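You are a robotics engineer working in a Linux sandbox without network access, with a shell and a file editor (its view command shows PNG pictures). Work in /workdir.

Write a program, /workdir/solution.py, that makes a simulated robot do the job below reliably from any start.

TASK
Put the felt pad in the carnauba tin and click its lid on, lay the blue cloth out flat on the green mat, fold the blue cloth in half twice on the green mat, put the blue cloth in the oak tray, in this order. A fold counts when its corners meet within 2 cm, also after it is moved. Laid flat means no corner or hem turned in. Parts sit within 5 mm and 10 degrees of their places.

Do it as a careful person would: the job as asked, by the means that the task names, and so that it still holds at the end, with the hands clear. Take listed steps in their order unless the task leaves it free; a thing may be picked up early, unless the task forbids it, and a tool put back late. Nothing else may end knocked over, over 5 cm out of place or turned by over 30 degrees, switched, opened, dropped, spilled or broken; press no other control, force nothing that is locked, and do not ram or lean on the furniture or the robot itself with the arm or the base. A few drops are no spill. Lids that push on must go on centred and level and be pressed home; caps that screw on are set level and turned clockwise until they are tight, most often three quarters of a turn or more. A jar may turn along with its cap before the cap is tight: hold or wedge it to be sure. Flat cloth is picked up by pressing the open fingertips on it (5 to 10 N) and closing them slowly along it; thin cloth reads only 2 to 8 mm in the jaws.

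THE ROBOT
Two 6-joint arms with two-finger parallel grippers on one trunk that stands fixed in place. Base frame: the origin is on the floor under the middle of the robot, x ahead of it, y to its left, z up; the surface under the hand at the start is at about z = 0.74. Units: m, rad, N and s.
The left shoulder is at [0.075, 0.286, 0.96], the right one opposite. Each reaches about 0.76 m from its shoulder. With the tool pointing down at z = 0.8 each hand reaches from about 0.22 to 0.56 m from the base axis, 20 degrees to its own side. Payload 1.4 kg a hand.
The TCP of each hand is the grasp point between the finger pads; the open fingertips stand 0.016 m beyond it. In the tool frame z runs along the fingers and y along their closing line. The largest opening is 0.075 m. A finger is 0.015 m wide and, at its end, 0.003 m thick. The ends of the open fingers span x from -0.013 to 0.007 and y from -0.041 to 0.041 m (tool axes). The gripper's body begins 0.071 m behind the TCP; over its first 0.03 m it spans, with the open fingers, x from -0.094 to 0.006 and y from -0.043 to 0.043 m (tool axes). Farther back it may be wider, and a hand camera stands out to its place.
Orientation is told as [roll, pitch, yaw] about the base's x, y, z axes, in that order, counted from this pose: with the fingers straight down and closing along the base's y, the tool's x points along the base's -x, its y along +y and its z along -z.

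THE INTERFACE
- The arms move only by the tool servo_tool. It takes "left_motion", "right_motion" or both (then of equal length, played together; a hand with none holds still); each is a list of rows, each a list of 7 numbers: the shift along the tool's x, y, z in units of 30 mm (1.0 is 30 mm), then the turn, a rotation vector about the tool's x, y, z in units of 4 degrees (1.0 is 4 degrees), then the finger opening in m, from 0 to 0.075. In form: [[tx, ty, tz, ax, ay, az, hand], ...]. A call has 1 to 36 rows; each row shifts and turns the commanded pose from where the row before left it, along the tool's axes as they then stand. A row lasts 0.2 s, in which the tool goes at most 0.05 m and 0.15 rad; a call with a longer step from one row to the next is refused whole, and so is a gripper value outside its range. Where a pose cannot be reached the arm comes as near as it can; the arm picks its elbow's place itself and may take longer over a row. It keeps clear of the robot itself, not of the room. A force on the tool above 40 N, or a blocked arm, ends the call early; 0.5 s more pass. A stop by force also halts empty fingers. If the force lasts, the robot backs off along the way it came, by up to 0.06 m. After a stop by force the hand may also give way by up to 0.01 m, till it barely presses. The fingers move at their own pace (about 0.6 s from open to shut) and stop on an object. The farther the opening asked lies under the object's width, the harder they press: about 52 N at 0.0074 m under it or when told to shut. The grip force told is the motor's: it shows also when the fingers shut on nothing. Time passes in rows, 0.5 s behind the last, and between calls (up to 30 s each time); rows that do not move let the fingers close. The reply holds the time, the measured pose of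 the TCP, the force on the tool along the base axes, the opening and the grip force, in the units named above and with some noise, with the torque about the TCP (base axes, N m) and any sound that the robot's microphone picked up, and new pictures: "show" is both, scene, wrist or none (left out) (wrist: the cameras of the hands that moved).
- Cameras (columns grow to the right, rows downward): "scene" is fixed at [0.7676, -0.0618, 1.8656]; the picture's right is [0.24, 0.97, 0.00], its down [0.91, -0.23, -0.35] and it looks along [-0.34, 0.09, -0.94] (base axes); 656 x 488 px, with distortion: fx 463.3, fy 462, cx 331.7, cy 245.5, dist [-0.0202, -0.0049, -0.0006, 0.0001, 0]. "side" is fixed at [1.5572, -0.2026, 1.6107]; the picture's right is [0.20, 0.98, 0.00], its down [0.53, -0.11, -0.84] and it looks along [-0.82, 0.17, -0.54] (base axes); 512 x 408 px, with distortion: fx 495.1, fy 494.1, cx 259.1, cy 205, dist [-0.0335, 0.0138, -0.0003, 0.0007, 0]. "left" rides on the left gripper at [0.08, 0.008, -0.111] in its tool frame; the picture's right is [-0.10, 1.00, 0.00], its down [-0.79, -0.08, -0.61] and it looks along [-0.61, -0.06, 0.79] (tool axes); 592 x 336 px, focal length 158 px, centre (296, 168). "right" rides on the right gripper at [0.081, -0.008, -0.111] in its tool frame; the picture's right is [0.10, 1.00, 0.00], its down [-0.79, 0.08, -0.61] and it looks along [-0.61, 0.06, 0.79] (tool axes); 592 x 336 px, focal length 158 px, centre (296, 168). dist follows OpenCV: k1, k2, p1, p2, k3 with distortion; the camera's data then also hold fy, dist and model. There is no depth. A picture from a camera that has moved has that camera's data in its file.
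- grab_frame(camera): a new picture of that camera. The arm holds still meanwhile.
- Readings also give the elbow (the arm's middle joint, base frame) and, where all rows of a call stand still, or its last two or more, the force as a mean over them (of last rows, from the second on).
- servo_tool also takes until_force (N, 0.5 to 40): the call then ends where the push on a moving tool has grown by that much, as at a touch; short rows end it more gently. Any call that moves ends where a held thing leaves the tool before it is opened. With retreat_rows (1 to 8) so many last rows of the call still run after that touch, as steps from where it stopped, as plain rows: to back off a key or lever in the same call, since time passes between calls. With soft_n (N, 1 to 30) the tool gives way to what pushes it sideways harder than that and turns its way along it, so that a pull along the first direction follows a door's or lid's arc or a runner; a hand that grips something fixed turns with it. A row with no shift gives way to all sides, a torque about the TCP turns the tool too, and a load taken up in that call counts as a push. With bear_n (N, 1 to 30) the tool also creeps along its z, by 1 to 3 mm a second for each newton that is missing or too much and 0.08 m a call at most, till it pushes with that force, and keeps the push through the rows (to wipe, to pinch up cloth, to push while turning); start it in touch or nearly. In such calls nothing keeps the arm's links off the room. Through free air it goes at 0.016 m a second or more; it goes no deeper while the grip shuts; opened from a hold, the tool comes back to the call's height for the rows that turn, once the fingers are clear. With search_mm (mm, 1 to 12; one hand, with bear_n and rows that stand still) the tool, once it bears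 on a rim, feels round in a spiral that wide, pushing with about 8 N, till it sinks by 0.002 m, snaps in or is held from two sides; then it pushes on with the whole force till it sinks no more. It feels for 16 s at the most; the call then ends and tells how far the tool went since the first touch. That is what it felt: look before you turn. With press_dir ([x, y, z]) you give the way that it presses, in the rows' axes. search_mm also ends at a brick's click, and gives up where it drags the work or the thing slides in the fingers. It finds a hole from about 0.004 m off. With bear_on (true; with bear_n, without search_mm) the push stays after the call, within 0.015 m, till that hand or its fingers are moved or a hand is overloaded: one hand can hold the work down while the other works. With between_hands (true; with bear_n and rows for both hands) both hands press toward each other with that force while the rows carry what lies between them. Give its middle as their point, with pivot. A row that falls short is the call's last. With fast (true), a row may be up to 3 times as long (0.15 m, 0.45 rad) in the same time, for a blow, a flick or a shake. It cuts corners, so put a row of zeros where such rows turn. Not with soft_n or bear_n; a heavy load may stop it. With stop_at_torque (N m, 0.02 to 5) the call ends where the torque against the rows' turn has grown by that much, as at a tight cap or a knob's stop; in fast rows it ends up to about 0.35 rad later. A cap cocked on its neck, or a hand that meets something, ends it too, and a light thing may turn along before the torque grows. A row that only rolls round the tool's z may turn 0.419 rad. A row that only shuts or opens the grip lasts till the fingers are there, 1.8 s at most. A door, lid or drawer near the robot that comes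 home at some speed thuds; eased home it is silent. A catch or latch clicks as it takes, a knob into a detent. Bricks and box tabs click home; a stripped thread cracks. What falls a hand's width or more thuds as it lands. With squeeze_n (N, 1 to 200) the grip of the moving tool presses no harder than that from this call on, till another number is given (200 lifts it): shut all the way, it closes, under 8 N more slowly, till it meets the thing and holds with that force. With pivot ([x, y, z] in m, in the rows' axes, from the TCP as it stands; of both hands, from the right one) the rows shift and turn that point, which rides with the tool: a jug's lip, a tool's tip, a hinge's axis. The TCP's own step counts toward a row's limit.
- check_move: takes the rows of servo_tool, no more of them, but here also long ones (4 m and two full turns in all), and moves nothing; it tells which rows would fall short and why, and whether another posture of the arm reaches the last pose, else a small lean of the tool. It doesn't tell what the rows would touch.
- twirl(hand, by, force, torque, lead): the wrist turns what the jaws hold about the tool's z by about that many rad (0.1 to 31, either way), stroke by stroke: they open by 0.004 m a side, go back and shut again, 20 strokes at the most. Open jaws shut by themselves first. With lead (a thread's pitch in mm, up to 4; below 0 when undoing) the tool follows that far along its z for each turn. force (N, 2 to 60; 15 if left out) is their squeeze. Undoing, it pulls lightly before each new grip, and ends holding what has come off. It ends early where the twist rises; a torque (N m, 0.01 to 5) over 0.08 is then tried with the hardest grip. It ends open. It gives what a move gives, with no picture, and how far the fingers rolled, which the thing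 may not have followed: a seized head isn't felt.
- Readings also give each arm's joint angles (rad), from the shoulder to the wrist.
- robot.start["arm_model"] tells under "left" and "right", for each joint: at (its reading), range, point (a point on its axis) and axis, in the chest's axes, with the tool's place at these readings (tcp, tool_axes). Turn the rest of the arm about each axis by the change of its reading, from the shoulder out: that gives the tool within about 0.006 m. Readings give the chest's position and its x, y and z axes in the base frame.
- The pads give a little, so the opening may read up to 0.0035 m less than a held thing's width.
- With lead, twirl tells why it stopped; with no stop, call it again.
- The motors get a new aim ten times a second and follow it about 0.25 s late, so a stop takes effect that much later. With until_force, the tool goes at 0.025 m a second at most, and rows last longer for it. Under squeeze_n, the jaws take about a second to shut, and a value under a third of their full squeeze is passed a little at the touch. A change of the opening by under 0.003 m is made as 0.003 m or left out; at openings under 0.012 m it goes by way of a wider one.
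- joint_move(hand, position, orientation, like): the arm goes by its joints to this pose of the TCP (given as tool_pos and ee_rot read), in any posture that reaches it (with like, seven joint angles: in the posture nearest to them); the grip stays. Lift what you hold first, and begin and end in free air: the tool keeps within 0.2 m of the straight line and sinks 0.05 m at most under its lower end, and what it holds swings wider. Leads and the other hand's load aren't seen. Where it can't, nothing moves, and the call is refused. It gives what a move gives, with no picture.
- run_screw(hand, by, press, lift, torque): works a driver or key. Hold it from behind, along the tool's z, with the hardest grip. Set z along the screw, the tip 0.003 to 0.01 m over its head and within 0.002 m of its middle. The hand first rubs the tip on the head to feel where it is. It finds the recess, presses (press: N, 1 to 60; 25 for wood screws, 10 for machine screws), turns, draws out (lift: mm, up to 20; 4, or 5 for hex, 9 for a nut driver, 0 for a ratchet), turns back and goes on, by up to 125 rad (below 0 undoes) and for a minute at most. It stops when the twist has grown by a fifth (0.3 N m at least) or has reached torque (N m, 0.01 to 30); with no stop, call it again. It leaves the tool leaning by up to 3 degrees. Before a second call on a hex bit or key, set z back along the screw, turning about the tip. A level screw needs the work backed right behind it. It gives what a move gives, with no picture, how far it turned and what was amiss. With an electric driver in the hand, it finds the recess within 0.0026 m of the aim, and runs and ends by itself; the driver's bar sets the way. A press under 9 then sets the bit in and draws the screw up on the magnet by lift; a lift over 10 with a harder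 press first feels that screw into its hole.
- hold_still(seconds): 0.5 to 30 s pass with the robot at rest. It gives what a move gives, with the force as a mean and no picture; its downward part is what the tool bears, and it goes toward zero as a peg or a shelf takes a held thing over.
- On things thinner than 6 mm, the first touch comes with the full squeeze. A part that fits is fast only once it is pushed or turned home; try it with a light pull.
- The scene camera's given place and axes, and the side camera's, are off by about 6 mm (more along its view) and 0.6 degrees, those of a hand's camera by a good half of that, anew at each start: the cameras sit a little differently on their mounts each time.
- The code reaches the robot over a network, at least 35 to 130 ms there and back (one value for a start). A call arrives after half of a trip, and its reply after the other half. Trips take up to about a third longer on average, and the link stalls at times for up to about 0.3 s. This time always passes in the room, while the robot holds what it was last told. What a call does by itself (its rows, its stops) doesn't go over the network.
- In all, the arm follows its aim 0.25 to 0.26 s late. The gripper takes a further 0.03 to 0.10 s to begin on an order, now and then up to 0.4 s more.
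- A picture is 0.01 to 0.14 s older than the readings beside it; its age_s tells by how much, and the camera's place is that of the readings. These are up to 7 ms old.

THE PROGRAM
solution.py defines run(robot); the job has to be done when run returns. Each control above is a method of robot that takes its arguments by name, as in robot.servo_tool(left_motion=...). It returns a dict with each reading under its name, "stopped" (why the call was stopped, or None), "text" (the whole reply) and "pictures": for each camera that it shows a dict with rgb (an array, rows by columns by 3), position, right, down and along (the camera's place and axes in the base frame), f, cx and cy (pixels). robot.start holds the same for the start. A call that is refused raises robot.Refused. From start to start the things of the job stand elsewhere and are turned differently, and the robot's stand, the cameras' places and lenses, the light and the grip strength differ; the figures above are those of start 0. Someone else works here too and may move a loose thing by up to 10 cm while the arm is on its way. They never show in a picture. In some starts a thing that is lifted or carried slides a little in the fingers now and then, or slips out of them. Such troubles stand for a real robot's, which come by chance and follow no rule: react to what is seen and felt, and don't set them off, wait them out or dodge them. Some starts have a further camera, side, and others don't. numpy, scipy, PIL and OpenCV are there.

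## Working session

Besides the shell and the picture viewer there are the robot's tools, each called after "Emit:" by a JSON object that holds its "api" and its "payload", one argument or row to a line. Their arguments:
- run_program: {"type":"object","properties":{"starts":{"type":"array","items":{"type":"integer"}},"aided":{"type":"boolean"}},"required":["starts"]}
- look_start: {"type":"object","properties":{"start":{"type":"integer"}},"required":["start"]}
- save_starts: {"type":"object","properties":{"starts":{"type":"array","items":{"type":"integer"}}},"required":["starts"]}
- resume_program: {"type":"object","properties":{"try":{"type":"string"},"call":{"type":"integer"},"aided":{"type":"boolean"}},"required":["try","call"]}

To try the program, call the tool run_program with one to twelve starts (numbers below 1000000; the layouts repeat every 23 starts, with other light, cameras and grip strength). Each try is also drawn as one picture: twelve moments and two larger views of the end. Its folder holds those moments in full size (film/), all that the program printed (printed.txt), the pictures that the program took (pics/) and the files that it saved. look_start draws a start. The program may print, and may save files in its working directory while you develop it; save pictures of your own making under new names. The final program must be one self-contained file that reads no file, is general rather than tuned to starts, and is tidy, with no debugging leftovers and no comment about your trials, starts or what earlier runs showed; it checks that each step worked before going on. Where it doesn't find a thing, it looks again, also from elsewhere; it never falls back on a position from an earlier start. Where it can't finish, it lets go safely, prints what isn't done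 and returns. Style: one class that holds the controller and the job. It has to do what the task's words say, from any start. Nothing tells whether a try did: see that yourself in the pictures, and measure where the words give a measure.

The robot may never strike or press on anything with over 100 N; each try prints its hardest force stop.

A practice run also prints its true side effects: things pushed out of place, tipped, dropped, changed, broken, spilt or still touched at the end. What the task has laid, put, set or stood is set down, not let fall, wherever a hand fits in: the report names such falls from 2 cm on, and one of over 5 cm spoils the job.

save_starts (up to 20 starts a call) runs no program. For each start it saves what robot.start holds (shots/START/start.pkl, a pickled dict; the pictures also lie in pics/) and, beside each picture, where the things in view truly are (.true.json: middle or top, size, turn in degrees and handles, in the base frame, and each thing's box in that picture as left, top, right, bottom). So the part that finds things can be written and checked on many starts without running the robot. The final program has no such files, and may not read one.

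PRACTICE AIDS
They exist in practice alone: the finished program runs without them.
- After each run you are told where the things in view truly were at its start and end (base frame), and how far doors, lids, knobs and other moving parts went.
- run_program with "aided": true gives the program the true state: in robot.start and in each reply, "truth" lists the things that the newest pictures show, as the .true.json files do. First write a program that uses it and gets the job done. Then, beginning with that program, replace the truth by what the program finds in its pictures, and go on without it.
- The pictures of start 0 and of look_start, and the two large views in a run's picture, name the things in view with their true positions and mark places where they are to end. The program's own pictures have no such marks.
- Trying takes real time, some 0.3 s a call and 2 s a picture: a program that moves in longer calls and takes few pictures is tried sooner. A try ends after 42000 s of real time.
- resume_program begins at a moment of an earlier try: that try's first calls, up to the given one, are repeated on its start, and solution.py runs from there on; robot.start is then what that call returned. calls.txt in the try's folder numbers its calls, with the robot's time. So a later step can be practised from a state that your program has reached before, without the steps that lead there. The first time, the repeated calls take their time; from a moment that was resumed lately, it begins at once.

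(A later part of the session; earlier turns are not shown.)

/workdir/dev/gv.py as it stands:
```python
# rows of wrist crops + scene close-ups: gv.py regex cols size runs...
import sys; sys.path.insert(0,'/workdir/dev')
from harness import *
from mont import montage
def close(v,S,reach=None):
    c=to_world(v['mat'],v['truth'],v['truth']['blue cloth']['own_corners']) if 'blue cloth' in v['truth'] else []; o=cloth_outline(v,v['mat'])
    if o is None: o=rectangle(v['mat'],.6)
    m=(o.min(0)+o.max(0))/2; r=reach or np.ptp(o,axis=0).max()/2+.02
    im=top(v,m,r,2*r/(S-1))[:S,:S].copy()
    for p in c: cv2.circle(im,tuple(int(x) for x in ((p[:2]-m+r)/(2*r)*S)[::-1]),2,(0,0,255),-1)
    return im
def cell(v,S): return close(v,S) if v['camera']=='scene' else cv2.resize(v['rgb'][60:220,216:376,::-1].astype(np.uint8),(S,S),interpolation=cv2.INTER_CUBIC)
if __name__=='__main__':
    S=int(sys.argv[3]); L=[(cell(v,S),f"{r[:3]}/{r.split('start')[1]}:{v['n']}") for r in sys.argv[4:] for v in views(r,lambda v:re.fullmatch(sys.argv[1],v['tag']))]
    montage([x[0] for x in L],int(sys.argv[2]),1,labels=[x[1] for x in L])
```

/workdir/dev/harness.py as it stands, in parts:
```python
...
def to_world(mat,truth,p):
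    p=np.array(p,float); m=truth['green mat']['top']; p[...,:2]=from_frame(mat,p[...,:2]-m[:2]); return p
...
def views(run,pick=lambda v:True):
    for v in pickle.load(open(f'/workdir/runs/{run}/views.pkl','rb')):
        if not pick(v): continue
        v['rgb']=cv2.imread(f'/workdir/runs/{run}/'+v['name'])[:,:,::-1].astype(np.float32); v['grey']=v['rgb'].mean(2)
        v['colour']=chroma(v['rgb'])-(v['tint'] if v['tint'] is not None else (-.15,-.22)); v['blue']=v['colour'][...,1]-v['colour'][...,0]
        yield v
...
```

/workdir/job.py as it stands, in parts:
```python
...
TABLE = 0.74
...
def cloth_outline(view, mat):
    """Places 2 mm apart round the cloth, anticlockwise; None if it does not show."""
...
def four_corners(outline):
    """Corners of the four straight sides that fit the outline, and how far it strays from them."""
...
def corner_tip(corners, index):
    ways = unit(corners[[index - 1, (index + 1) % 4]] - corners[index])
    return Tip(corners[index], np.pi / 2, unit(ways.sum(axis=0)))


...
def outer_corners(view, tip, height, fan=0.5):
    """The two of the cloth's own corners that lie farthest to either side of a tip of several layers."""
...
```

```bash
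cd /workdir && cat src/50_ctrl.py; cat dev/st.py dev/full.py dev/batch.py
```

```text
# ---------------------------------------------------------------- controller and job

class Job:
    """Drives both arms and does the job. A step that cannot be finished raises RuntimeError."""

    def __init__(self, robot):
        self.robot = robot
        self.clicked = False
        self.note(robot.start)
        self.aim = dict(self.read)
        self.grips = {}
        self.mount = {}
        self.opening = {hand: OPEN for hand in SIDE}
        self.errors = {hand: USUAL_ERRORS.copy() for hand in SIDE}
        self.scene_error = np.zeros(6)
        self.tint = {}
        self.gripper = {}
        self.scene = self.mat = self.spot = self.tray = self.home = self.entry = self.tin = self.square = None

    # ------------------------------------------------------------ moving

    def note(self, reply):
        self.reading, self.read = reply, {}
        self.clicked |= any(sound in str(reply.get("heard")) for sound in ("snap", "click"))
        for hand in SIDE:
            axes = Rotation.from_euler("xyz", reply[hand + "_ee_rot"]).as_matrix() @ FINGERS_DOWN
            self.read[hand] = pose_of(reply[hand + "_tool_pos"] + TIP_BEYOND_TCP * axes[:, 2], axes)

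    def corrected(self, hand, read):
        return true_pose(hand, arm_joints(hand, read), self.errors[hand])

    def as_read(self, hand, pose):
        """What the arm reads when the hand is truly at this pose."""
        read = pose
        for _ in range(3):
            joints = arm_joints(hand, read)
            read = arm_pose(hand, joints) @ np.linalg.inv(true_pose(hand, joints, self.errors[hand])) @ pose
        return read

    def pose(self, hand):
        return self.corrected(hand, self.read[hand])

    def aimed(self, hand):
        return self.corrected(hand, self.aim[hand])

    def tip(self, hand):
        return self.pose(hand)[:3, 3]

    def width(self, hand):
        return self.reading[hand + "_gripper_width"]

    def squeeze(self, hand):
        return self.reading[hand + "_grasp_force"]

    def can_reach(self, hand, pose):
        return has_room(pose) and reaches(hand, self.as_read(hand, pose))

    def reaching(self, hand, point, lean=0.1, yaw=None):
        """A pose with level fingertips that leans as near to the given angle as the arm allows, or None."""
        yaw = outward(hand, point) if yaw is None else yaw
        poses = (leaning(point, yaw, lean + more) for more in TILTS)
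        return next((pose for pose in poses if self.can_reach(hand, pose)), None)

    def nearest_to(self, hand, pose):
        """The pose in reach that comes nearest to this one: tilted if need be, else drawn in."""
        inward = at_height(unit([0.4, 0.3 * SIDE[hand]] - pose[:2, 3]), 0.1)
        for back, tilt in product(np.arange(0, 0.3, 0.01), TILTS):
            near = tilted(shifted(pose, back * inward), outward(hand, pose[:3, 3]), tilt)
            roll = SIDE[hand] * arm_joints(hand, near)[5]
            near = near @ nudge([0, 0, 0, 0, 0, roll - np.clip(roll, -1.8, 1.8)])
            if reaches(hand, near) and self.can_reach(hand, near):
                return near
        raise RuntimeError("a place lies out of reach")

    def play(self, tracks, **options):
        """Sends each hand's list of (pose as read, opening); tells whether it ran to its end.

        A call also ends where cloth merely shifts in the fingers: then the rest is played.
        """
        while all(tracks.values()):
            motions = {hand + "_motion": [] for hand in tracks}
            for hand, track in tracks.items():
                for pose, opening in track[:MOST_ROWS]:
                    motions[hand + "_motion"].append(row_between(self.aim[hand], pose, opening))
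                    self.aim[hand], self.opening[hand] = pose, opening
            self.note(self.robot.servo_tool(**motions, **options))
            shift = re.search(r"row (\d+).*left the tool", self.reading["stopped"] or "")
            tracks = {hand: track[int(shift[1]) - 1 if shift else MOST_ROWS:] for hand, track in tracks.items()}
            if self.reading["stopped"] or "out of reach" in self.reading["text"]:
                for hand in SIDE:
                    self.aim_here(hand)
                if not shift:
                    return False
                count = max(rows_between(self.aim[hand], track[0][0], 0.15) for hand, track in tracks.items())
                tracks = {hand: [(blend(self.aim[hand], track[0][0], row / count), track[0][1])
                                 for row in range(1, count)] + track for hand, track in tracks.items()}
        return True

    def aim_here(self, hand):
        """Makes the hand's present pose its aim, which is unknown after a call that ended early."""
        self.aim[hand] = self.read[hand]
        with suppress(self.robot.Refused):
            self.note(self.robot.joint_move(hand=hand, position=self.reading[hand + "_tool_pos"],
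                                            orientation=self.reading[hand + "_ee_rot"],
                                            like=self.reading[hand + "_joint angles"]))

    def move(self, ways, speed=0.22, opening=None, rows=1, rest=0, calm=False, **options):
        """Moves hands together, each straight through its list of poses (None: stay).

        The fingers go to the opening over the first stretch; a stretch has at least so many rows.
        """
        tracks = {hand: [] for hand in ways}
        now = {hand: (self.aim[hand], self.opening[hand]) for hand in ways}
        for stretch in zip(*ways.values()):
            goals = {hand: now[hand][0] if pose is None else within_limits(hand, self.as_read(hand, pose))
                     for hand, pose in zip(ways, stretch)}
            count = max(rows, *(rows_between(now[hand][0], goal, speed) for hand, goal in goals.items()))
            for hand, goal in goals.items():
                pose, gap = now[hand]
                change = 0 if opening is None else opening - gap
                tracks[hand] += [(blend(pose, goal, row / count), gap + change * row / count)
                                 for row in range(1, count + 1)]
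                now[hand] = tracks[hand][-1]
        if calm:
            tracks = {hand: calmed([(self.aim[hand], self.opening[hand])] + track) for hand, track in tracks.items()}
        return self.play({hand: track + track[-1:] * rest for hand, track in tracks.items()}, **options)

    def go(self, hand, *poses, **options):
        return self.move({hand: poses}, **options)

    def settle(self, goals, within=0.0015, tries=3):
        """Works off what friction leaves between free hands and goals near them."""
        for _ in range(tries):
            misses = {hand: goal[:3, 3] - self.tip(hand) for hand, goal in goals.items()}
            misses = {hand: miss for hand, miss in misses.items() if within < length(miss) < 0.03}
            if not misses:
                return
            self.play({hand: [(shifted(self.aim[hand], 0.85 * miss), self.opening[hand])] * 2
                       for hand, miss in misses.items()})

    def travel(self, goals, height=TABLE + 0.11, **options):
        """Takes hands to their goals, crossing the bench at no less than this height and coming down slowly."""
        ways = {}
        for hand, goal in goals.items():
            if length((self.aim[hand] - self.read[hand])[:3, 3]) > 0.02:
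                self.aim_here(hand)
            start = self.aimed(hand)
            joints = np.linspace(arm_joints(hand, start), arm_joints(hand, goal), 4)
            way = [start] + [arm_pose(hand, between) for between in joints[1:-1]] + [goal]
            ways[hand] = [shifted(pose, UP * max(0, height - pose[2, 3])) for pose in way]
            ways[hand] += [shifted(goal, UP * np.clip(height - goal[2, 3], 0, above)) for above in (0.04, 0.02, 0)]
        return self.move(ways, **options)

    def park(self, *hands):
        """Opens the hands and swings them out to the sides, clear of the scene camera's view."""
        goals = {hand: self.reaching(hand, [0.18, 0.55 * SIDE[hand], 0.98]) for hand in hands or SIDE}
        goals = {hand: goal for hand, goal in goals.items() if length(goal[:3, 3] - self.tip(hand)) > 0.03}
        if goals and not self.travel(goals, opening=OPEN):
            for hand, goal in 2 * list(goals.items()):
                self.go(hand, shifted(self.pose(hand), 0.08 * unit(self.tip(hand) - self.tip(OTHER[hand])) * [1, 1, 0]))
                self.travel({hand: goal}, opening=OPEN)

    # ------------------------------------------------------------ looking

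    def look(self, camera):
        picture = self.robot.grab_frame(camera=camera)["pictures"][camera]
        rgb = np.asarray(picture["rgb"], np.float32)
        dist = picture.get("dist")
        view = {"rgb": rgb, "grey": rgb.mean(axis=2), "pose": camera_pose(picture),
                "focal": np.array([picture["f"], picture.get("fy") or picture["f"]]),
                "centre": np.array([picture["cx"], picture["cy"]]),
                "dist": np.zeros(5) if dist is None else np.array(dist, float),
                "blind": self.gripper.get(camera, np.zeros(rgb.shape[:2], bool))}
        if camera in SIDE:
            mount = self.mount.setdefault(camera, np.linalg.inv(self.read[camera]) @ view["pose"])
            self.read[camera] = view["pose"] @ np.linalg.inv(mount)  # a hand may creep on after a call
            view["joints"] = arm_joints(camera, self.read[camera])
            view["pose"] = self.pose(camera) @ mount @ nudge(self.errors[camera][16:])
        else:
            view["pose"] = view["pose"] @ nudge(self.scene_error)
        if self.tint.get(camera) is None:
            self.tint[camera] = mat_tint(view, self.mat)
        tint = self.tint[camera]
        view["colour"] = chroma(rgb) - ((-0.15, -0.22) if tint is None else tint)
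        view["blue"] = view["colour"][..., 1] - view["colour"][..., 0]
        return view

    def calibrate(self):
        """Finds the mat, then fits the scene camera and both arms to its edges."""
        for hand in SIDE:
            self.look(hand)
        self.park()
        for _ in range(3):
            self.tint.clear()
            view = self.look("scene")
            self.mat = find_mat(view)
            if self.mat is not None:
                break
        else:
            raise RuntimeError("the green mat was not found")
        self.fit_scene_camera(view)
        views = {hand: [] for hand in SIDE}
        for ahead, aside, height, twist, lean in ((-0.08, 0.32, 0.15, -0.7, 0.0), (0.1, 0.22, 0.16, -0.3, 0.3),
                                                  (0.0, 0.15, 0.2, 0.8, 0.2), (-0.1, 0.15, 0.16, 0.2, -0.1),
                                                  (-0.1, 0.2, 0.13, -0.1, 0.6)):
            goals = {}
            for hand, side in SIDE.items():
                point = at_height(from_frame(self.mat, [ahead, aside * side]), TABLE + height)
                goals[hand] = self.nearest_to(hand, leaning(point, outward(hand, point) + twist * side, lean))
            self.travel(goals, rest=1)
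            for hand in SIDE:
                views[hand].append(self.look(hand))
        for hand in SIDE:
            self.fit_arm(hand, views[hand])

    def fit_scene_camera(self, view):
        rays = sight_lines(view, mat_edge(view))
        spread = np.array([0.006, 0.006, 0.012, 0.01, 0.01, 0.01])

        def misfit(error):
            pixels = off_mat_edge(view["pose"] @ nudge(error * spread), rays, self.mat) * view["focal"][0]
            return np.r_[2 * pixels, error]

        self.scene_error = spread * least_squares(misfit, np.zeros(6), loss="soft_l1").x

    def fit_arm(self, hand, views):
        mount = self.mount[hand]
        self.gripper[hand], tips = gripper_shape(views, project({**views[0], "pose": mount}, OPEN_TIPS))
        sightings = [(view["joints"], sight_lines(view, mat_edge(view))) for view in views]

        def misfit(scaled, tolerance):
            errors = USUAL_ERRORS + ERROR_SPREAD * scaled
            camera = mount @ nudge(errors[16:])
            pixels = views[0]["focal"][0] * np.concatenate(
                [off_mat_edge(true_pose(hand, joints, errors) @ camera, rays, self.mat)
                 for joints, rays in sightings])
            off_tips = project({**views[0], "pose": camera}, OPEN_TIPS) - tips
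            return np.r_[scaled, 3 * off_tips.ravel(), 0.6 * tolerance * np.arctan(pixels / tolerance)]

        scaled = np.zeros(len(USUAL_ERRORS))
        for tolerance in (15, 4, 1.5):
            fit = least_squares(misfit, scaled, args=(tolerance,), ftol=1e-3, max_nfev=15)
            scaled = fit.x
        self.errors[hand] = USUAL_ERRORS + ERROR_SPREAD * scaled
        return np.median(abs(fit.fun[len(scaled):])) / 0.6

from full import *
class St(Lab):
    def log(s,tag):
        s.look('scene','st'); s.look('right','st'); s.views[-1]['label']=tag; t=s.corners()[s.order()]
        q=np.c_[into_frame(np.r_[t[0,:2],bearing(-s.square.tip.inward)-np.pi/4],t),t[:,2]-t[0,2]]
        print('OFF',tag,S(q[1:]),'w%.1f/%.0f'%(1000*s.width('right'),s.squeeze('right')))
    def stow(s,drift=0,inset=.014,opening=PINCH,tilt=.2,force=6.5,STOWING=STOWING,speed=.08):
        back = heading(s.tray[2] + s.entry)
        tip = corner_tip(s.square.corners, 2)
        out = outward("right", (tip.place + s.tray[:2]) / 2)
        tip = tip._replace(yaw=out + wrapped(bearing(tip.inward) - out, np.pi))
        grip=shifted(tilted(s.grip_at('right',tip,inset,0.0),bearing(tip.inward),tilt),opening/2*np.sin(tilt)*UP)
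        s.hover({'right':grip},opening); s.nip({'right':grip},force,drift*tip.inward); s.log('pinch')
        to_go = (s.tip('right')[:2] - s.tray[:2]) @ back
        way = [(to_go - 0.015, 0.05)] + [step for step in STOWING if step[0] < to_go]
        s.carry([{"right": placed(grip, at_height(s.tray[:2] + far * back, TABLE + height))} for far, height in way], speed); s.log('in')
        s.let_go("right", opening=0.03)
        s.see_square(bearing(back))
from harness import *
def run_no(): return int(os.path.basename(os.getcwd())[:3])
def S(x): return str((np.asarray(x)*1000).round().astype(int).tolist()).replace(' ','')
def inside(*names): return next((f.name for f in traceback.extract_stack() if f.name in names),None)
def faults(v):
    t=v['truth']['blue cloth']
    if t.get('lies_open',0)<.7: return '%d%%'%(100*t.get('lies_open',0))
    o=cloth_outline(v,v['mat']); c,_=four_corners(o); T=to_world(v['mat'],v['truth'],t['own_corners']); s=''
    for i in (0,3,1,2):
        k=length(T[:,:2]-c[i]).argmin(); d=length(T[k,:2]-c[i])*1000
        s+=('.' if d<16 else '%d%s'%(d,'u' if T[k,2]<TABLE+.0016 else 'o'))+('/' if i==3 else '')
    return ('%d(%s)'%(1000*misshape(o,(CLOTH,CLOTH)),s)).replace('(../..)','')
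class TimeUp(BaseException): pass
class Lab(Dev):
    cap=1e9
    def see_cloth(s):
        o=super().see_cloth(); s.before=s.corners(); did=s.__dict__.pop('did',None)
        if did in('f1','sw'): s.half(did,o)
        elif did: s.views[-1]['tag']=did; print('OFF',s.__dict__.pop('who','')+did+faults({**s.views[-1],**s.scene}))
        if s.robot.t>s.cap and inside('flatten'): raise Exception('cap')
        return o
    def plan_lay(s,o,sp,turn):
        p=super().plan_lay(o,sp,turn); s.did='U' if turn else 'a'; return p
    def hang_out(s,*a): s.did='H'; super().hang_out(*a)
    def pull_hem(s,c,h,*a):
        s.did='P'; n=s.robot.n; super().pull_hem(c,h,*a); s.who='FN'[h[0]-2]+'!'*(s.robot.n<n+3)
    def halve(s,*a): super().halve(*a); s.did='f1'
    def pinch(s,tips,*a):
        T=s.before[:,:2]; s.nips=0; r=super().pinch(tips,*a)
        s.who=''.join((lambda d:str(d.argmin()) if d.min()<.038 else '~' if d.min()<.07 else 'x')(length(T-s.grips[h][:2,3])) for h in tips if s.grips.get(h) is not None)+'+'*(s.nips-1)+'!'*(not r)
        if inside('halve') and tips:
            t=s.corners(); t=t[np.argsort(-t[:,1])]; print('OFF mid',*[h[0]+S((t[2*i:2*i+2,:2].mean(0)-s.tip(h)[:2])@heading(line_between(s.grips)[1]-np.pi/2)) for i,h in enumerate(SIDE) if h in tips])
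        return r
    def nip(s,*a): s.nips+=1; super().nip(*a)
    def set_down(s,*h,**k):
        if inside('flatten') and not s.holding(*h): s.who=s.__dict__.get('who','')+'?'
        super().set_down(*h,**k)
    def swivel(s,*a): s.did='Q' if inside('flatten') else 'sw'; super().swivel(*a)
    def flip_corner(s,c,i,sh): s.did='C'; n=s.robot.n; super().flip_corner(c,i,sh); s.who='%d'%(sh*1000)+'!'*(s.robot.n<n+3)
    def lay_out(s,t,way): s.did+='io'[int(way[-1][0][0]>way[0][0][0])]; super().lay_out(t,way)
    def order(s): a=s.half0; o=np.lexsort((a[:,2],a[:,0]>a[:,0].mean())); return o[[2,3,1,0]]
    open_side='left'
    def fold_over(s,*a,**k):
        s.half0=s.before; t=s.half0[s.order()]; s.one=length(a[0][0]-a[0][3])>.24
        if not s.one: print('OFF s',S(t[[1,2]]-t[[0,3]]))
        super().fold_over(*a,**k)
        if s.one: s.did='f1'
    def tighten(s,hands,f):
        super().tighten(hands,f)
        if inside('scoop'):
            h=hands[0]; s.look(h,'ar'); s.views[-1]['label']='shut'; print('OFF',h[0]+'%.1f/%.0f'%(1000*s.width(h),s.squeeze(h)),*[S((c-s.tip(h))@s.pose(h)[:3,[2,0]]*[-1,1]) for c in s.corners()[s.order()] if length(c-s.tip(h))<.075])
    def settle(s,g,*a,**k):
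        super().settle(g,*a,**k); who=traceback.extract_stack()[-2].name
        if who=='fold_over':
            for h in SIDE: s.look(h,'ar'); s.views[-1]['label']='lay'
            t=s.corners()[s.order()]; print('OFF e',S([e[:2]-t[length(t[:2,:2]-e[:2]).argmin(),:2] for e in s.seen[-2:][:1+s.one]]),'t%.1f'%np.arctan2(s.pose('left')[0,2],-s.pose('left')[2,2]))
        if who=='scoop': s.look(next(iter(g)),'ar'); s.views[-1]['label']='gap'
    def see_corner(s,*a): r=super().see_corner(*a); s.seen=s.__dict__.get('seen',[])[-1:]+[r]; return r
    def half(s,tag,o):
        s.views[-1]['tag']=tag; t=s.corners(); D=length(t[:,None]-t)
        pr=sorted([(a,b) if t[a,2]>t[b,2] else (b,a) for a in range(4) for b in range(a) if D[a,b]<.12],key=lambda p:-t[p[0],1])
        print('OFF',tag,'#%d'%s.robot.n,S([t[a]-t[b] for a,b in pr]) if tag=='f1' else '','m'+S(min(misshape(o,(CLOTH/2,CLOTH)),misshape(o,(CLOTH,CLOTH/2)))))
    def see_square(s,a):
        try: super().see_square(a)
        finally: s.views[-1]['tag']='f2'
        _,tip,d,neat=s.square; t=s.corners()[s.order()]; q=np.c_[into_frame(np.r_[t[0,:2],bearing(-tip.inward)-np.pi/4],t)[:,::SIDE[s.open_side]],t[:,2]-t[0,2]]
        if inside('line_up'): return print('OFF li',S(length(t[:,None,:2]-t[:,:2]).max()))
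        print('OFF #%d'%s.robot.n,'saw',S(d),'n%.0f'%(100*neat),'s'+S(side_lengths(s.square.corners)[[3,0]]-CLOTH/2),'=%.0f/%.0f'%(length(t[:,None,:2]-t[:,:2]).max()*1000,length(t[:,None]-t).max()*1000),S(q[1:]))
    def put_lid_on(s):
        super().put_lid_on(); print('OFF t%d'%s.robot.t,S(s.true('carnauba tin lid')-s.true('carnauba wax tin')))
    def fold_twice(s,c):
        print('OFF NL #%d t%d'%(s.robot.n,s.robot.t),'z'+S(s.corners()[:,2]-TABLE),s.robot.truth['blue cloth']['lies_open'],'sk'+S(shear_of(c)))
        try: return super().fold_twice(c)
        except RuntimeError as e: print('OFF',e); raise
    def stow_cloth(s):
        print('OFF STOW')
        try: super().stow_cloth(); print('OFF DONE t%d'%s.robot.t)
        except RuntimeError as e: print('OFF',e); raise
class Once(Lab):
    def check_square(s): pass
    def put_cloth_away(s): s.slide_tray(s.plan_bench()); s.fold_twice(s.flatten()); s.stow_cloth()
class Cloth(Once):
    def put_pad_in_tin(s): pass
    def put_lid_on(s): pass
    def tidy_up(s): pass
import sys; sys.path.insert(0,'/workdir/dev')
from full import *
class X(Lab): cap=800
def run(robot): drive(robot,lambda j:j.run(),cls=X)
```

```bash
cd /workdir && cat src/20_geom.py; cat dev/of.py dev/harness.py
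```

```text
# ---------------------------------------------------------------- geometry

def turn(axis, angle):
    """Rotation about the x, y or z axis."""
    i, j = {"x": (1, 2), "y": (2, 0), "z": (0, 1)}[axis]
    matrix = np.eye(3)
    matrix[i, i] = matrix[j, j] = np.cos(angle)
    matrix[j, i], matrix[i, j] = np.sin(angle), -np.sin(angle)
    return matrix


def pose_of(point, axes):
    pose = np.eye(4)
    pose[:3, :3], pose[:3, 3] = axes, point
    return pose


def nudge(values):
    """The pose made by a shift and a rotation vector."""
    return pose_of(values[:3], cv2.Rodrigues(np.array(values[3:6], float))[0])


def placed(pose, point):
    return pose_of(point, pose[:3, :3])


def shifted(pose, shift):
    return placed(pose, pose[:3, 3] + shift)


def raised(poses, height):
    return {hand: shifted(pose, height * UP) for hand, pose in poses.items()}


def yaw_of(pose):
    """The heading of a tool, counted as if it were swung upright."""
    axes = pose[:3, :3] @ FINGERS_DOWN
    return np.arctan2(axes[1, 0] - axes[0, 1], axes[0, 0] + axes[1, 1])


def carried(pose, points):
    return np.asarray(points) @ pose[:3, :3].T + pose[:3, 3]


def turn_between(first, second):
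    return Rotation.from_matrix(first[:3, :3].T @ second[:3, :3]).as_rotvec()


def blend(first, second, part):
    axes = first[:3, :3] @ cv2.Rodrigues(turn_between(first, second) * part)[0]
    return pose_of(first[:3, 3] * (1 - part) + second[:3, 3] * part, axes)


def at_height(points, height):
    points = np.asarray(points, float)[..., :2]
    return np.concatenate([points, np.full(points.shape[:-1] + (1,), height)], axis=-1)


def length(vectors):
    return np.linalg.norm(vectors, axis=-1)


def unit(vectors):
    return vectors / (length(vectors)[..., None] + 1e-12)


def heading(angle):
    return np.stack([np.cos(angle), np.sin(angle)], axis=-1)


def bearing(vector):
    return np.arctan2(vector[..., 1], vector[..., 0])


def wrapped(angle, period=2 * np.pi):
    return (angle + period / 2) % period - period / 2


def from_frame(frame, points):
    """Points told in a frame (x, y, yaw) on the table, as places on the table."""
    return np.asarray(points) @ turn("z", frame[2])[:2, :2].T + frame[:2]


def into_frame(frame, points):
    return (np.asarray(points)[..., :2] - frame[:2]) @ turn("z", frame[2])[:2, :2]


def rectangle(frame, size):
    """Corners in the order near right, far right, far left, near left (at yaw 0)."""
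    return from_frame(frame, np.array([[-1, -1], [1, -1], [1, 1], [-1, 1]]) * np.asarray(size) / 2)


def line_between(poses):
    """The middle, bearing and length of the line from the right hand's pose to the left's."""
    left, right = (poses[hand][:2, 3] for hand in SIDE)
    return (left + right) / 2, bearing(left - right), length(left - right)


def sides_of(corners):
    return zip(corners, np.roll(corners, -1, axis=0))


def side_lengths(corners):
    return length(np.roll(corners, -1, axis=0) - corners)


def aside(first, second, points):
    """How far points lie to the left of the line from first to second."""
    return (points - first) @ heading(bearing(second - first) + np.pi / 2)


# ---------------------------------------------------------------- arms

def shoulder(hand):
    return np.array([0.06, 0.3 * SIDE[hand], 0.96])


def arm_pose(hand, joints):
    side = SIDE[hand]
    slopes = np.array([joints[1], joints[1] + joints[2] - ELBOW_SET, joints[1:4].sum()])
    links = np.array([UPPER_ARM, FOREARM, WRIST])
    swing = turn("z", -side * joints[0])
    wrist = swing @ [0.02 + links @ np.sin(slopes), 0, links @ np.cos(slopes)]
    axes = (swing @ turn("y", slopes[2] - np.pi) @ turn("x", side * (joints[4] - np.pi / 2))
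            @ turn("z", side * joints[5]) @ FINGERS_DOWN)
    return pose_of(shoulder(hand) + wrist + axes @ TIP_FROM_WRIST, axes)


def arm_joints(hand, pose):
    side = SIDE[hand]
    wrist = carried(pose, -TIP_FROM_WRIST) - shoulder(hand)
    swing = bearing(wrist)
    axes = turn("z", -swing) @ pose[:3, :3] @ FINGERS_DOWN
    lean = -np.arctan2(axes[0, 2], axes[2, 2])
    tilt = -np.arcsin(np.clip(axes[1, 2], -1, 1))
    roll = np.arctan2(axes[1, 0], axes[1, 1])
    out = length(wrist[:2]) - 0.02 - WRIST * np.sin(lean)
    up = wrist[2] + WRIST * np.cos(lean)
    cosine = (out ** 2 + up ** 2 - UPPER_ARM ** 2 - FOREARM ** 2) / (2 * UPPER_ARM * FOREARM)
    bend = np.arccos(np.clip(cosine, -1, 1))
    lift = np.arctan2(out, up) - np.arctan2(FOREARM * np.sin(bend), UPPER_ARM + FOREARM * np.cos(bend))
    elbow = bend + ELBOW_SET
    return np.array([-side * swing, lift, elbow, np.pi - lean - lift - elbow,
                     np.pi / 2 + side * tilt, side * roll])


def reaches(hand, pose):
    joints = arm_joints(hand, pose)
    return bool((joints > JOINTS_LOW).all() and (joints < JOINTS_HIGH).all())


def within_limits(hand, pose):
    joints, low = arm_joints(hand, pose), JOINTS_LOW - JOINTS_SPARE
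    drawn_in = max(0, low[2] - joints[2]) * np.array([0, -0.5, 1, -0.5, 0, 0])
    return arm_pose(hand, np.clip(joints + drawn_in, low, JOINTS_HIGH + JOINTS_SPARE))


def has_room(pose):
    """Whether a hand and its camera keep clear of the bench and of the robot's chest."""
    (x, y, z), camera = pose[:3, 3], carried(pose, HAND_CAMERA)
    off_chest = z > 0.9 or ((x > 0.235 or abs(y) > 0.48) and (camera[0] > 0.183 or abs(camera[1]) > 0.48))
    return off_chest and camera[2] > TABLE + 0.03


def true_pose(hand, joints, errors):
    """Where the hand is when its joints read so."""
    wrist_load = 1.3 * np.sin(joints[1:4].sum())
    elbow_load = wrist_load + 5 * np.sin(joints[1] + joints[2] - ELBOW_SET)
    shoulder_load = elbow_load + 8 * np.sin(joints[1])
    sag = [0, errors[6] * shoulder_load, errors[7] * elbow_load,
           errors[8] * wrist_load + errors[9] * np.tanh(10 * wrist_load), 0, 0]
    pose = shifted(arm_pose(hand, joints + errors[:6] + sag), -shoulder(hand))
    return shifted(nudge(errors[10:16]) @ pose, shoulder(hand))


def pushing(hand, pose, force):
    """The aim at which the soft joints bear on the fingertips with this force, and with no other."""
    joints = arm_joints(hand, pose)
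    levers = [(arm_pose(hand, joints + 1e-4 * step) - arm_pose(hand, joints))[:3, 3] / 1e-4 for step in np.eye(6)]
    return arm_pose(hand, joints + np.array(levers) @ force / JOINT_STIFFNESS)


def pressed(poses, force):
    return {hand: pushing(hand, pose, -force * UP) for hand, pose in poses.items()}


def row_between(first, second, opening):
    """The row of servo_tool that leads from one pose to the next."""
    tcp = [0, 0, -TIP_BEYOND_TCP]
    shift = (carried(second, tcp) - carried(first, tcp)) @ first[:3, :3]
    return np.r_[shift / ROW_SHIFT, turn_between(first, second) / ROW_TURN, np.clip(opening, 0, OPEN)].tolist()


def rows_between(first, second, speed):
    return 1 + int(max(length(second[:3, 3] - first[:3, 3]) / (speed * ROW_TIME),
                       length(turn_between(first, second)) / 0.14))


def calmed(track):
    """A track of (pose, opening) averaged over one swing of the hanging cloth, so that it sets off none."""
    track = track[:1] + track + track[-1:] * 2
    points = ndimage.uniform_filter1d([pose[:3, 3] for pose, _ in track], 5, axis=0, mode="nearest")
    return [(placed(pose, point), opening) for (pose, opening), point in zip(track, points)]


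def outward(hand, point):
    return bearing(np.asarray(point)[:2] - shoulder(hand)[:2])


def leaning(point, yaw, lean):
    """Fingertips level with each other, leaning from straight down toward the heading yaw."""
    return pose_of(point, turn("z", yaw) @ turn("y", -lean) @ FINGERS_DOWN)


def turned(pose, angle):
    return pose_of(pose[:3, 3], turn("z", angle) @ pose[:3, :3])


def tilted(pose, toward, angle):
    return pose_of(pose[:3, 3], turn("z", toward) @ turn("y", -angle) @ turn("z", -toward) @ pose[:3, :3])



def facing(hand, frame, offset, lean, tilt):
    """A pose ahead, inward and up from a frame, with the fingers leaning inward and tilted ahead."""
    point = at_height(from_frame(frame, [offset[0], -SIDE[hand] * offset[1]]), TABLE + offset[2])
    return tilted(leaning(point, frame[2] - SIDE[hand] * np.pi / 2, lean), frame[2], tilt)

import sys,glob,os
for a in sys.argv[1:]:
  for p in sorted(glob.glob(f'/workdir/runs/{a}' if '_' in a else f'/workdir/runs/{a}_*'),key=lambda p:int(p.split('start')[1])):
    r=os.path.basename(p); print(r[:3]+'/'+r.split('start')[1],' | '.join(l[4:].strip() for l in open(p+'/log.txt') if l.startswith(('OFF','RESULT EXC','Stopped'))).replace('| NL','\n   '))
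import sys, os, time, pickle, copy, traceback, shutil, re
sys.path[:0]=['/workdir','/workdir/dev']
import job
from job import *
np.set_printoptions(precision=3,suppress=True,linewidth=220)
Square.__new__.__defaults__=(None,)
class Spy:
    def __init__(s,robot): s.r=robot; s.start=robot.start; s.Refused=robot.Refused; s.n=0; s.truth={}; s.take(robot.start); s.job=None; s.states={}; s.t=robot.start.get('time_s',0)
    def take(s,r):
        for t in r.get('truth') or []: s.truth[t['name']+(' floor' if t['name']=='oak tray' and 'top' in t else '')]=t
    def __getattr__(s,name):
        def f(**kw):
            if s.job: s.states[s.n]={k:(v if k=='gripper' else copy.deepcopy(v)) for k,v in s.job.__dict__.items() if k not in('robot','views','scene')}
            t=time.time(); r=getattr(s.r,name)(**kw); s.n+=1; s.take(r)
            if name in('servo_tool','joint_move'):
                j=s.job; j.note(r); who=[f.name for f in traceback.extract_stack()[:-1] if f.name not in('play','move','go','travel')][-1]
                extra=[l for l in r['text'].split('\n') if 'reach' in l or not re.match(r'(left|right)[_ ]|time_s|chest|stopped in',l)]
                print(f"#{s.n} t{r['time_s']:.0f}+{r['time_s']-s.t:.1f} {who}",*[f"{h[0]}{j.tip(h)} F{np.round(r[h+'_wrist_force']).astype(int)} w{r[h+'_gripper_width']*1000:.1f} g{r[h+'_grasp_force']:.0f}" for h in SIDE if h+'_motion' in kw or kw.get('hand')==h],(r['stopped'] or '')[:175],*extra)
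                s.t=r['time_s']
            return r
        return f
class Dev(Job):
    def __init__(s,robot,state=None):
        spy=Spy(robot); s.views=[]
        if state is None: super().__init__(spy)
        else: s.__dict__.update(state); s.robot=spy
        spy.job=s
    def look(s,camera,tag=None):
        v=super().look(camera); tag=tag or traceback.extract_stack()[-2].name
        name=f'v/{s.robot.n:03d}_{camera}_{tag}.png'; os.makedirs('v',exist_ok=True); cv2.imwrite(name,v['rgb'][:,:,::-1].astype(np.uint8))
        s.views.append(dict({k:x for k,x in v.items() if k not in('rgb','grey','colour','blue')},name=name,n=s.robot.n,camera=camera,tag=tag,tint=s.tint[camera],truth=copy.deepcopy(s.robot.truth),mat=s.mat,tray=s.tray,hands={h:s.pose(h) for h in SIDE},widths={h:s.width(h) for h in SIDE}))
        return v
    def snap(s,tag,*cams):
        for c in cams:
            try: s.look(c,tag)
            except s.robot.Refused: pass
        if 'blue cloth' in s.robot.truth: print('   ',tag,s.corners().round(3).tolist(),s.robot.truth['blue cloth'].get('lies_open'),s.robot.truth['blue cloth']['top_z'])
    def w(s,p): return to_world(s.mat,s.robot.truth,p)
    def corners(s): return s.w(s.robot.truth['blue cloth']['own_corners'])
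    def true(s,name): return s.w(s.robot.truth[name]['centre'])
    def fit_arm(s,hand,views):
        t=time.process_time(); r=super().fit_arm(hand,views); print('fit',hand,'px',r,'cpu %.1f'%(time.process_time()-t),((s.errors[hand]-USUAL_ERRORS)/ERROR_SPREAD).round(1)); return r
def to_world(mat,truth,p):
    p=np.array(p,float); m=truth['green mat']['top']; p[...,:2]=from_frame(mat,p[...,:2]-m[:2]); return p
def start_no(): return int(re.search(r'start(\d+)',os.getcwd()).group(1))
def drive(robot,fn,resume=None,cls=Dev):
    out=sys.stdout; sys.stdout=open('log.txt','w',buffering=1); shutil.copy('/workdir/job.py','job_used.py'); t=time.time()
    j=cls(robot,state_at(*resume) if resume else None); msg=None
    if resume: j.robot.n=resume[1]
    try: msg=fn(j)
    except Exception as e: traceback.print_exc(file=sys.stdout); msg='EXC '+repr(e)
    finally:
        j.robot.states[j.robot.n]={k:v for k,v in j.__dict__.items() if k not in('robot','views','scene')}
        pickle.dump(j.views,open('views.pkl','wb')); pickle.dump(j.robot.states,open('states.pkl','wb')); print('RESULT',msg); sys.stdout=out
    print(msg or '','real %.0f cpu %.0f'%(time.time()-t,time.process_time()))
def views(run,pick=lambda v:True):
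    for v in pickle.load(open(f'/workdir/runs/{run}/views.pkl','rb')):
        if not pick(v): continue
        v['rgb']=cv2.imread(f'/workdir/runs/{run}/'+v['name'])[:,:,::-1].astype(np.float32); v['grey']=v['rgb'].mean(2)
        v['colour']=chroma(v['rgb'])-(v['tint'] if v['tint'] is not None else (-.15,-.22)); v['blue']=v['colour'][...,1]-v['colour'][...,0]
        yield v
def top(v,middle,reach,step=0.001,z=TABLE):
    return np.nan_to_num(sample(v['rgb'],project(v,at_height(grid(middle,reach,step),z))))[:,:,::-1].astype(np.uint8).copy()
def offline(run,n):
    j=Job.__new__(Job); j.__dict__.update(state_at(run,n)); return j
def state_at(run,n):
    S=pickle.load(open(f'/workdir/runs/{run}/states.pkl','rb')); return dict(dict(grips={}),**S[n])|dict(aim=S[n-1]['aim'],opening=S[n-1]['opening'])
```

```bash
cd /workdir && sed -n 238,262p src/70_cloth.py; cat dev/ed.py; grep -n "would not go under" -B14 runs/198_start0/log.txt | cut -c1-230 | head -60
```

```text
            self.sweep(raised({each: self.pose(each) for each in SIDE}, 0.04))

    def dress(self, outline):
        """Turns the corners of the spread cloth out and draws its hems straight and into place; gives its outline."""
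        pulled, flipped_at = np.zeros(2), np.full(4, np.inf)
        while is_open(outline):
            corners, short = four_corners(outline)[0], shortfalls(outline)
            misses = (rectangle(np.r_[self.spot, 0], CLOTH) - corners)[HEMS]
            shifts = np.clip(misses, [[[0, -0.04]], [[-0.1, -0.04]]], [[[0.1, 0.04]], [[0, 0.04]]])
            slack = np.minimum(CLOTH - side_lengths(corners)[1::2], 0.02)
            needs = slack + 0.25 * length(shifts).max(axis=1) + 3 * max(abs(shear_of(corners)) - 0.002, 0)
            needs = (needs - 0.008 * pulled ** 2) * (short.max() < 0.018)
            hem, corner = needs.argmax(), np.argmax(short * (short < flipped_at - 0.003))
            if (0.014 if needs[hem] > 0.008 else 0.0095) < short[corner] < flipped_at[corner] - 0.003:
                flipped_at[corner] = short[corner]
                self.flip_corner(corners, corner, short[corner])
            elif needs[hem] > 0.008:
                pulled[hem] += 1
                self.pull_hem(corners, HEMS[hem], shifts[hem])
            else:
                break
            outline = self.see_cloth()
        return outline

    def flatten(self):
def sub(f,a,b):
    f='/workdir/src/'+f.replace('.py','')+'.py'; s=open(f).read(); assert s.count(a)==1,(f,a,s.count(a)); open(f,'w').write(s.replace(a,b))
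def between(f,a,b,new):
    f='/workdir/src/'+f.replace('.py','')+'.py'; s=open(f).read(); i=s.index(a); k=s.index(b,i+1) if b else len(s); open(f,'w').write(s[:i]+new+s[k:])
201-#232 t386+1.0 sweep r[ 0.335 -0.051  0.756] F[ 0  0 -1] w4.2 g19 
202-#233 t388+1.4 take_end r[ 0.349 -0.035  0.793] F[-4 -1  0] w4.0 g19 
203-#234 t388+0.8 scoop l[0.309 0.095 0.782] F[1 0 0] w75.0 g0 
204-#237 t391+2.4 scoop l[0.312 0.023 0.778] F[0 2 1] w75.0 g0 
205-#238 t392+1.0 settle l[0.311 0.022 0.772] F[0 1 1] w75.0 g0 
206-#240 t394+2.3 scoop l[0.343 0.053 0.771] F[ 1 -2  0] w75.0 g0 
207-#241 t396+2.2 scoop l[0.322 0.055 0.754] F[0 0 0] w7.9 g1 
208-#242 t398+1.5 sweep l[0.323 0.055 0.754] F[0 0 1] w5.1 g0 
209-#243 t399+1.5 sweep l[0.322 0.054 0.754] F[0 0 0] w2.9 g7 
210-OFF l2.9/7 [28,24] [26,12]
211-#245 t401+1.9 sweep l[0.324 0.07  0.767] F[ 0 -2 -1] w2.9 g8 r[ 0.333 -0.037  0.758] F[ 1  2 -1] w4.0 g19 
212-#246 t402+1.2 take_end r[ 0.318 -0.04   0.761] F[2 2 1] w74.8 g0 
213-#247 t404+1.6 sweep l[0.329 0.05  0.787] F[-4 -2  0] w2.9 g7 r[ 0.318 -0.061  0.786] F[3 3 0] w74.8 g0 
214-#248 t405+0.8 scoop r[ 0.315 -0.056  0.785] F[0 0 0] w74.8 g0 
215:OFF the finger would not go under the hem
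```

```bash
cd /workdir && cat > dev/t3.py <<'E'
from harness import *
for run in ('198_start0','198_start4'):
    L=open(f'/workdir/runs/{run}/log.txt').read().split('\n')
    i=[k for k,l in enumerate(L) if 'would not go under' in l][0]
    n=int(re.match(r'#(\d+)',L[i-1])[1]); print(run,n)
    print(''.join(l[:400]+'\n' for l in open(f'/workdir/runs/{run}/calls.txt').read().split('\n')[n-1:n+4]))
    vs=[v for v in views(run,lambda v:n-30<v['n']<=n+1)]
    sc=[v for v in vs if v['camera']=='scene'][-1]
    c=four_corners(cloth_outline(sc,sc['mat']))[0]; tip=corner_tip(c,0); print(c)
    for v in vs:
        if v['camera']=='right': print(v['name'],outer_corners(v,tip,TABLE+.004,.15).mean(0), to_world(v['mat'],v['truth'],v['truth']['blue cloth']['own_corners']).round(3).tolist())
E
cd dev && python t3.py
```

```text
198_start0 248
248 404.9 s servo_tool
249 405.0 s grab_frame
250 405.1 s check_move
251 407.1 s servo_tool
252 408.5 s servo_tool
Traceback (most recent call last):
  File "/workdir/dev/t3.py", line 8, in <module>
    sc=[v for v in vs if v['camera']=='scene'][-1]
       ~~~~~~~~~~~~~~~~~~~~~~~~~~~~~~~~~~~~~~~^^^^
IndexError: list index out of range
```

```bash
cd /workdir/dev && sed -i 's/n-30</n-45</' t3.py && python t3.py; python of.py 198_start0 198_start4 | sed 's/ | / /g'
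```

```text
198_start0 248
248 404.9 s servo_tool
249 405.0 s grab_frame
250 405.1 s check_move
251 407.1 s servo_tool
252 408.5 s servo_tool

[[ 0.296 -0.064]
 [ 0.622 -0.091]
 [ 0.629  0.068]
 [ 0.298  0.097]]
v/219_right_see_corner.png [ 0.297 -0.066] [[0.624, 0.058, 0.762], [0.62, 0.059, 0.751], [0.298, 0.08, 0.741], [0.307, 0.092, 0.741]]
v/249_right_see_corner.png [ 0.272 -0.024] [[0.591, 0.045, 0.762], [0.587, 0.047, 0.751], [0.339, 0.072, 0.808], [0.336, 0.085, 0.805]]
198_start4 281
281 481.2 s servo_tool
282 481.4 s grab_frame
283 481.5 s check_move
284 483.9 s servo_tool
285 485.3 s servo_tool

[[ 0.301 -0.063]
 [ 0.626 -0.085]
 [ 0.629  0.065]
 [ 0.297  0.089]]
v/237_right_pinch_middles.png [ 0.332 -0.133] [[0.599, -0.171, 0.746], [0.334, -0.158, 0.75], [0.336, 0.164, 0.745], [0.603, 0.154, 0.743]]
v/255_right_see_corner.png [ 0.301 -0.061] [[0.631, 0.068, 0.747], [0.619, 0.062, 0.741], [0.299, 0.075, 0.741], [0.309, 0.09, 0.748]]
v/282_right_see_corner.png [ 0.26 -0.02] [[0.601, 0.048, 0.747], [0.59, 0.042, 0.741], [0.336, 0.072, 0.802], [0.343, 0.071, 0.799]]
198/0 t92 [0,0,18] 3+H34% 30?ao47% x~ao55% 21ai13 NP7(23u./..) FP6 
    #185 t300 z[12,1,8,1] 0.97 sk4 mid l1 r2 f1 #207 [[-12,7,0],[-2,-5,11]] m10 sw #214  m9 s [[4,-1,11],[9,12,0]] l2.9/7 [28,24] [26,12] the finger would not go under the hem xH39% ~xao48% 02ai53% 0xai72(120o./.22u) 12ao14(20u./..) NP7(19u./..) FP6(18u./.19u) NP7(19u./.18u) FP7(19u./.17u) 10C7(19u./.17u) 12ao15(20u./.16o) NP7(20u./..) FP8(20u./.20u) 11C8(20u./.20u) 12Ui23(47o57o/18o.) LT EXC Exception('cap')
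198/4 t108 [0,0,18] xH41% 2~ao45% 23+ai61% 30ao9 FP6 NP4 FP4 NP5 
    #217 t373 z[7,10,5,3] 0.98 sk8 mid l1 r3 f1 #243 [[15,-10,5],[3,-10,5]] m8 sw #250  m8 s [[12,6,6],[10,15,7]] l2.9/8 [22,17] [18,15] the finger would not go under the hem xH35% xx+ai43% 21ao45% xxai40% 30ao48% xH39% xx+ai41% 31ao30(35o68o/.19u) LT EXC Exception('cap')
```

```bash
cd /workdir/dev && cat fv.py | head -20; ls ../runs/198_start0/v | sed -n '25,60p' | tr '\n' ' '; python fv.py 3 500 198_start0:215-255
```

```text
# fv.py cols size run:from-to ... scene close-ups
import sys; sys.path.insert(0,'/workdir/dev')
from gv import *
L=[];N=[]
for r in sys.argv[3:]:
    r,_,ns=r.partition(':'); a,b=map(int,(ns or '0-99999').split('-'))
    for v in views(r,lambda v:a<=v['n']<=b and v['camera']=='scene' and v['mat'] is not None):
        L.append(close(v,int(sys.argv[2]))); N.append(r.split('start')[1]+':%d %s'%(v['n'],v['tag']))
montage(L,int(sys.argv[1]),1,labels=N)
073_scene_views_of.png 074_scene_see_cloth.png 098_scene_see_cloth.png 119_scene_see_cloth.png 144_scene_see_cloth.png 166_scene_see_cloth.png 175_scene_see_cloth.png 185_scene_see_cloth.png 189_left_pinch_middles.png 190_right_pinch_middles.png 200_left_pinch_middles.png 201_right_pinch_middles.png 207_scene_see_cloth.png 214_scene_see_cloth.png 219_right_see_corner.png 235_left_see_corner.png 239_left_ar.png 244_left_ar.png 249_right_see_corner.png 255_scene_see_cloth.png 271_scene_see_cloth.png 292_scene_see_cloth.png 314_scene_see_cloth.png 334_scene_see_cloth.png 352_scene_see_cloth.png 361_scene_see_cloth.png 371_scene_see_cloth.png 381_scene_see_cloth.png 391_scene_see_cloth.png 399_scene_see_cloth.png 418_scene_see_cloth.png 428_scene_see_cloth.png 438_scene_see_cloth.png 447_scene_see_cloth.png 469_scene_see_cloth.png 
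```

View /workdir/view/m.png

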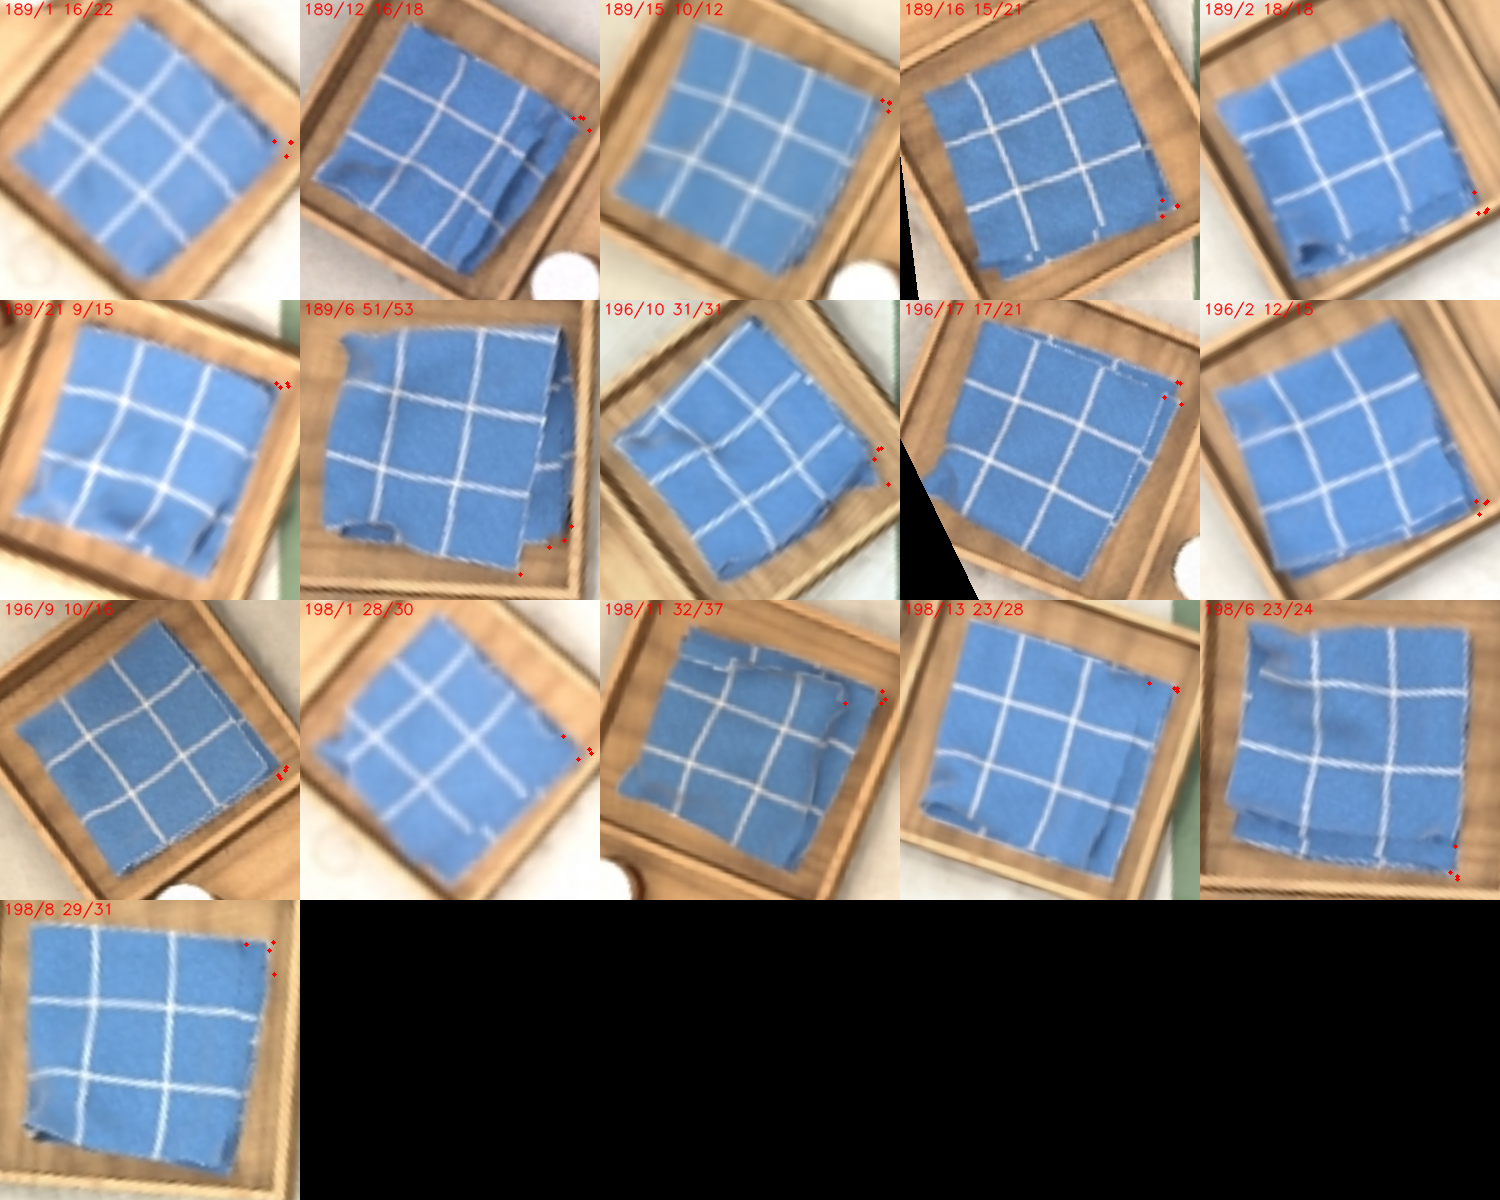

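```bash
cd /workdir && python - <<'E'
import cv2,numpy as np
f=['198_start0/v/219_right_see_corner.png','198_start0/v/249_right_see_corner.png','198_start0/v/244_left_ar.png','198_start4/v/282_right_see_corner.png']
I=[cv2.imread('runs/'+x) for x in f]
cv2.imwrite('view/m2.png',np.vstack([np.hstack(I[:2]),np.hstack(I[2:])]))
E
grep -h "OFF r[0-9]" -B12 runs/198_start1/log.txt | cut -c1-150 | head -14
```

```text
#225 t378+1.3 sweep l[0.353 0.016 0.755] F[0 0 2] w2.9 g13 
OFF l2.9/13 [28,18] [25,24]
#227 t380+1.9 sweep l[0.353 0.03  0.767] F[-1 -2  0] w2.9 g12 r[ 0.356 -0.074  0.758] F[0 2 0] w4.5 g27 
#228 t381+1.2 take_end r[ 0.33  -0.086  0.754] F[ 2  0 -1] w74.9 g0 
#229 t383+1.6 sweep l[0.366 0.019 0.786] F[-1  1  1] w2.9 g12 r[ 0.324 -0.113  0.778] F[ 1 -1  0] w74.9 g0 
#230 t384+0.8 scoop r[ 0.328 -0.101  0.781] F[-1 -1  0] w74.9 g0 
#233 t386+2.4 scoop r[ 0.339 -0.027  0.777] F[-1 -2  1] w74.9 g0 
#234 t387+0.9 settle r[ 0.341 -0.027  0.772] F[ 0 -1  1] w74.9 g0 
#236 t389+2.1 scoop r[ 0.366 -0.059  0.77 ] F[0 1 0] w74.9 g0 
#237 t392+2.7 scoop r[ 0.343 -0.055  0.754] F[0 0 0] w7.0 g0 
#238 t393+1.5 sweep r[ 0.343 -0.054  0.754] F[0 0 1] w5.1 g0 
#239 t395+1.5 sweep r[ 0.343 -0.054  0.754] F[0 1 0] w2.9 g7 
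OFF r2.9/7
--
```

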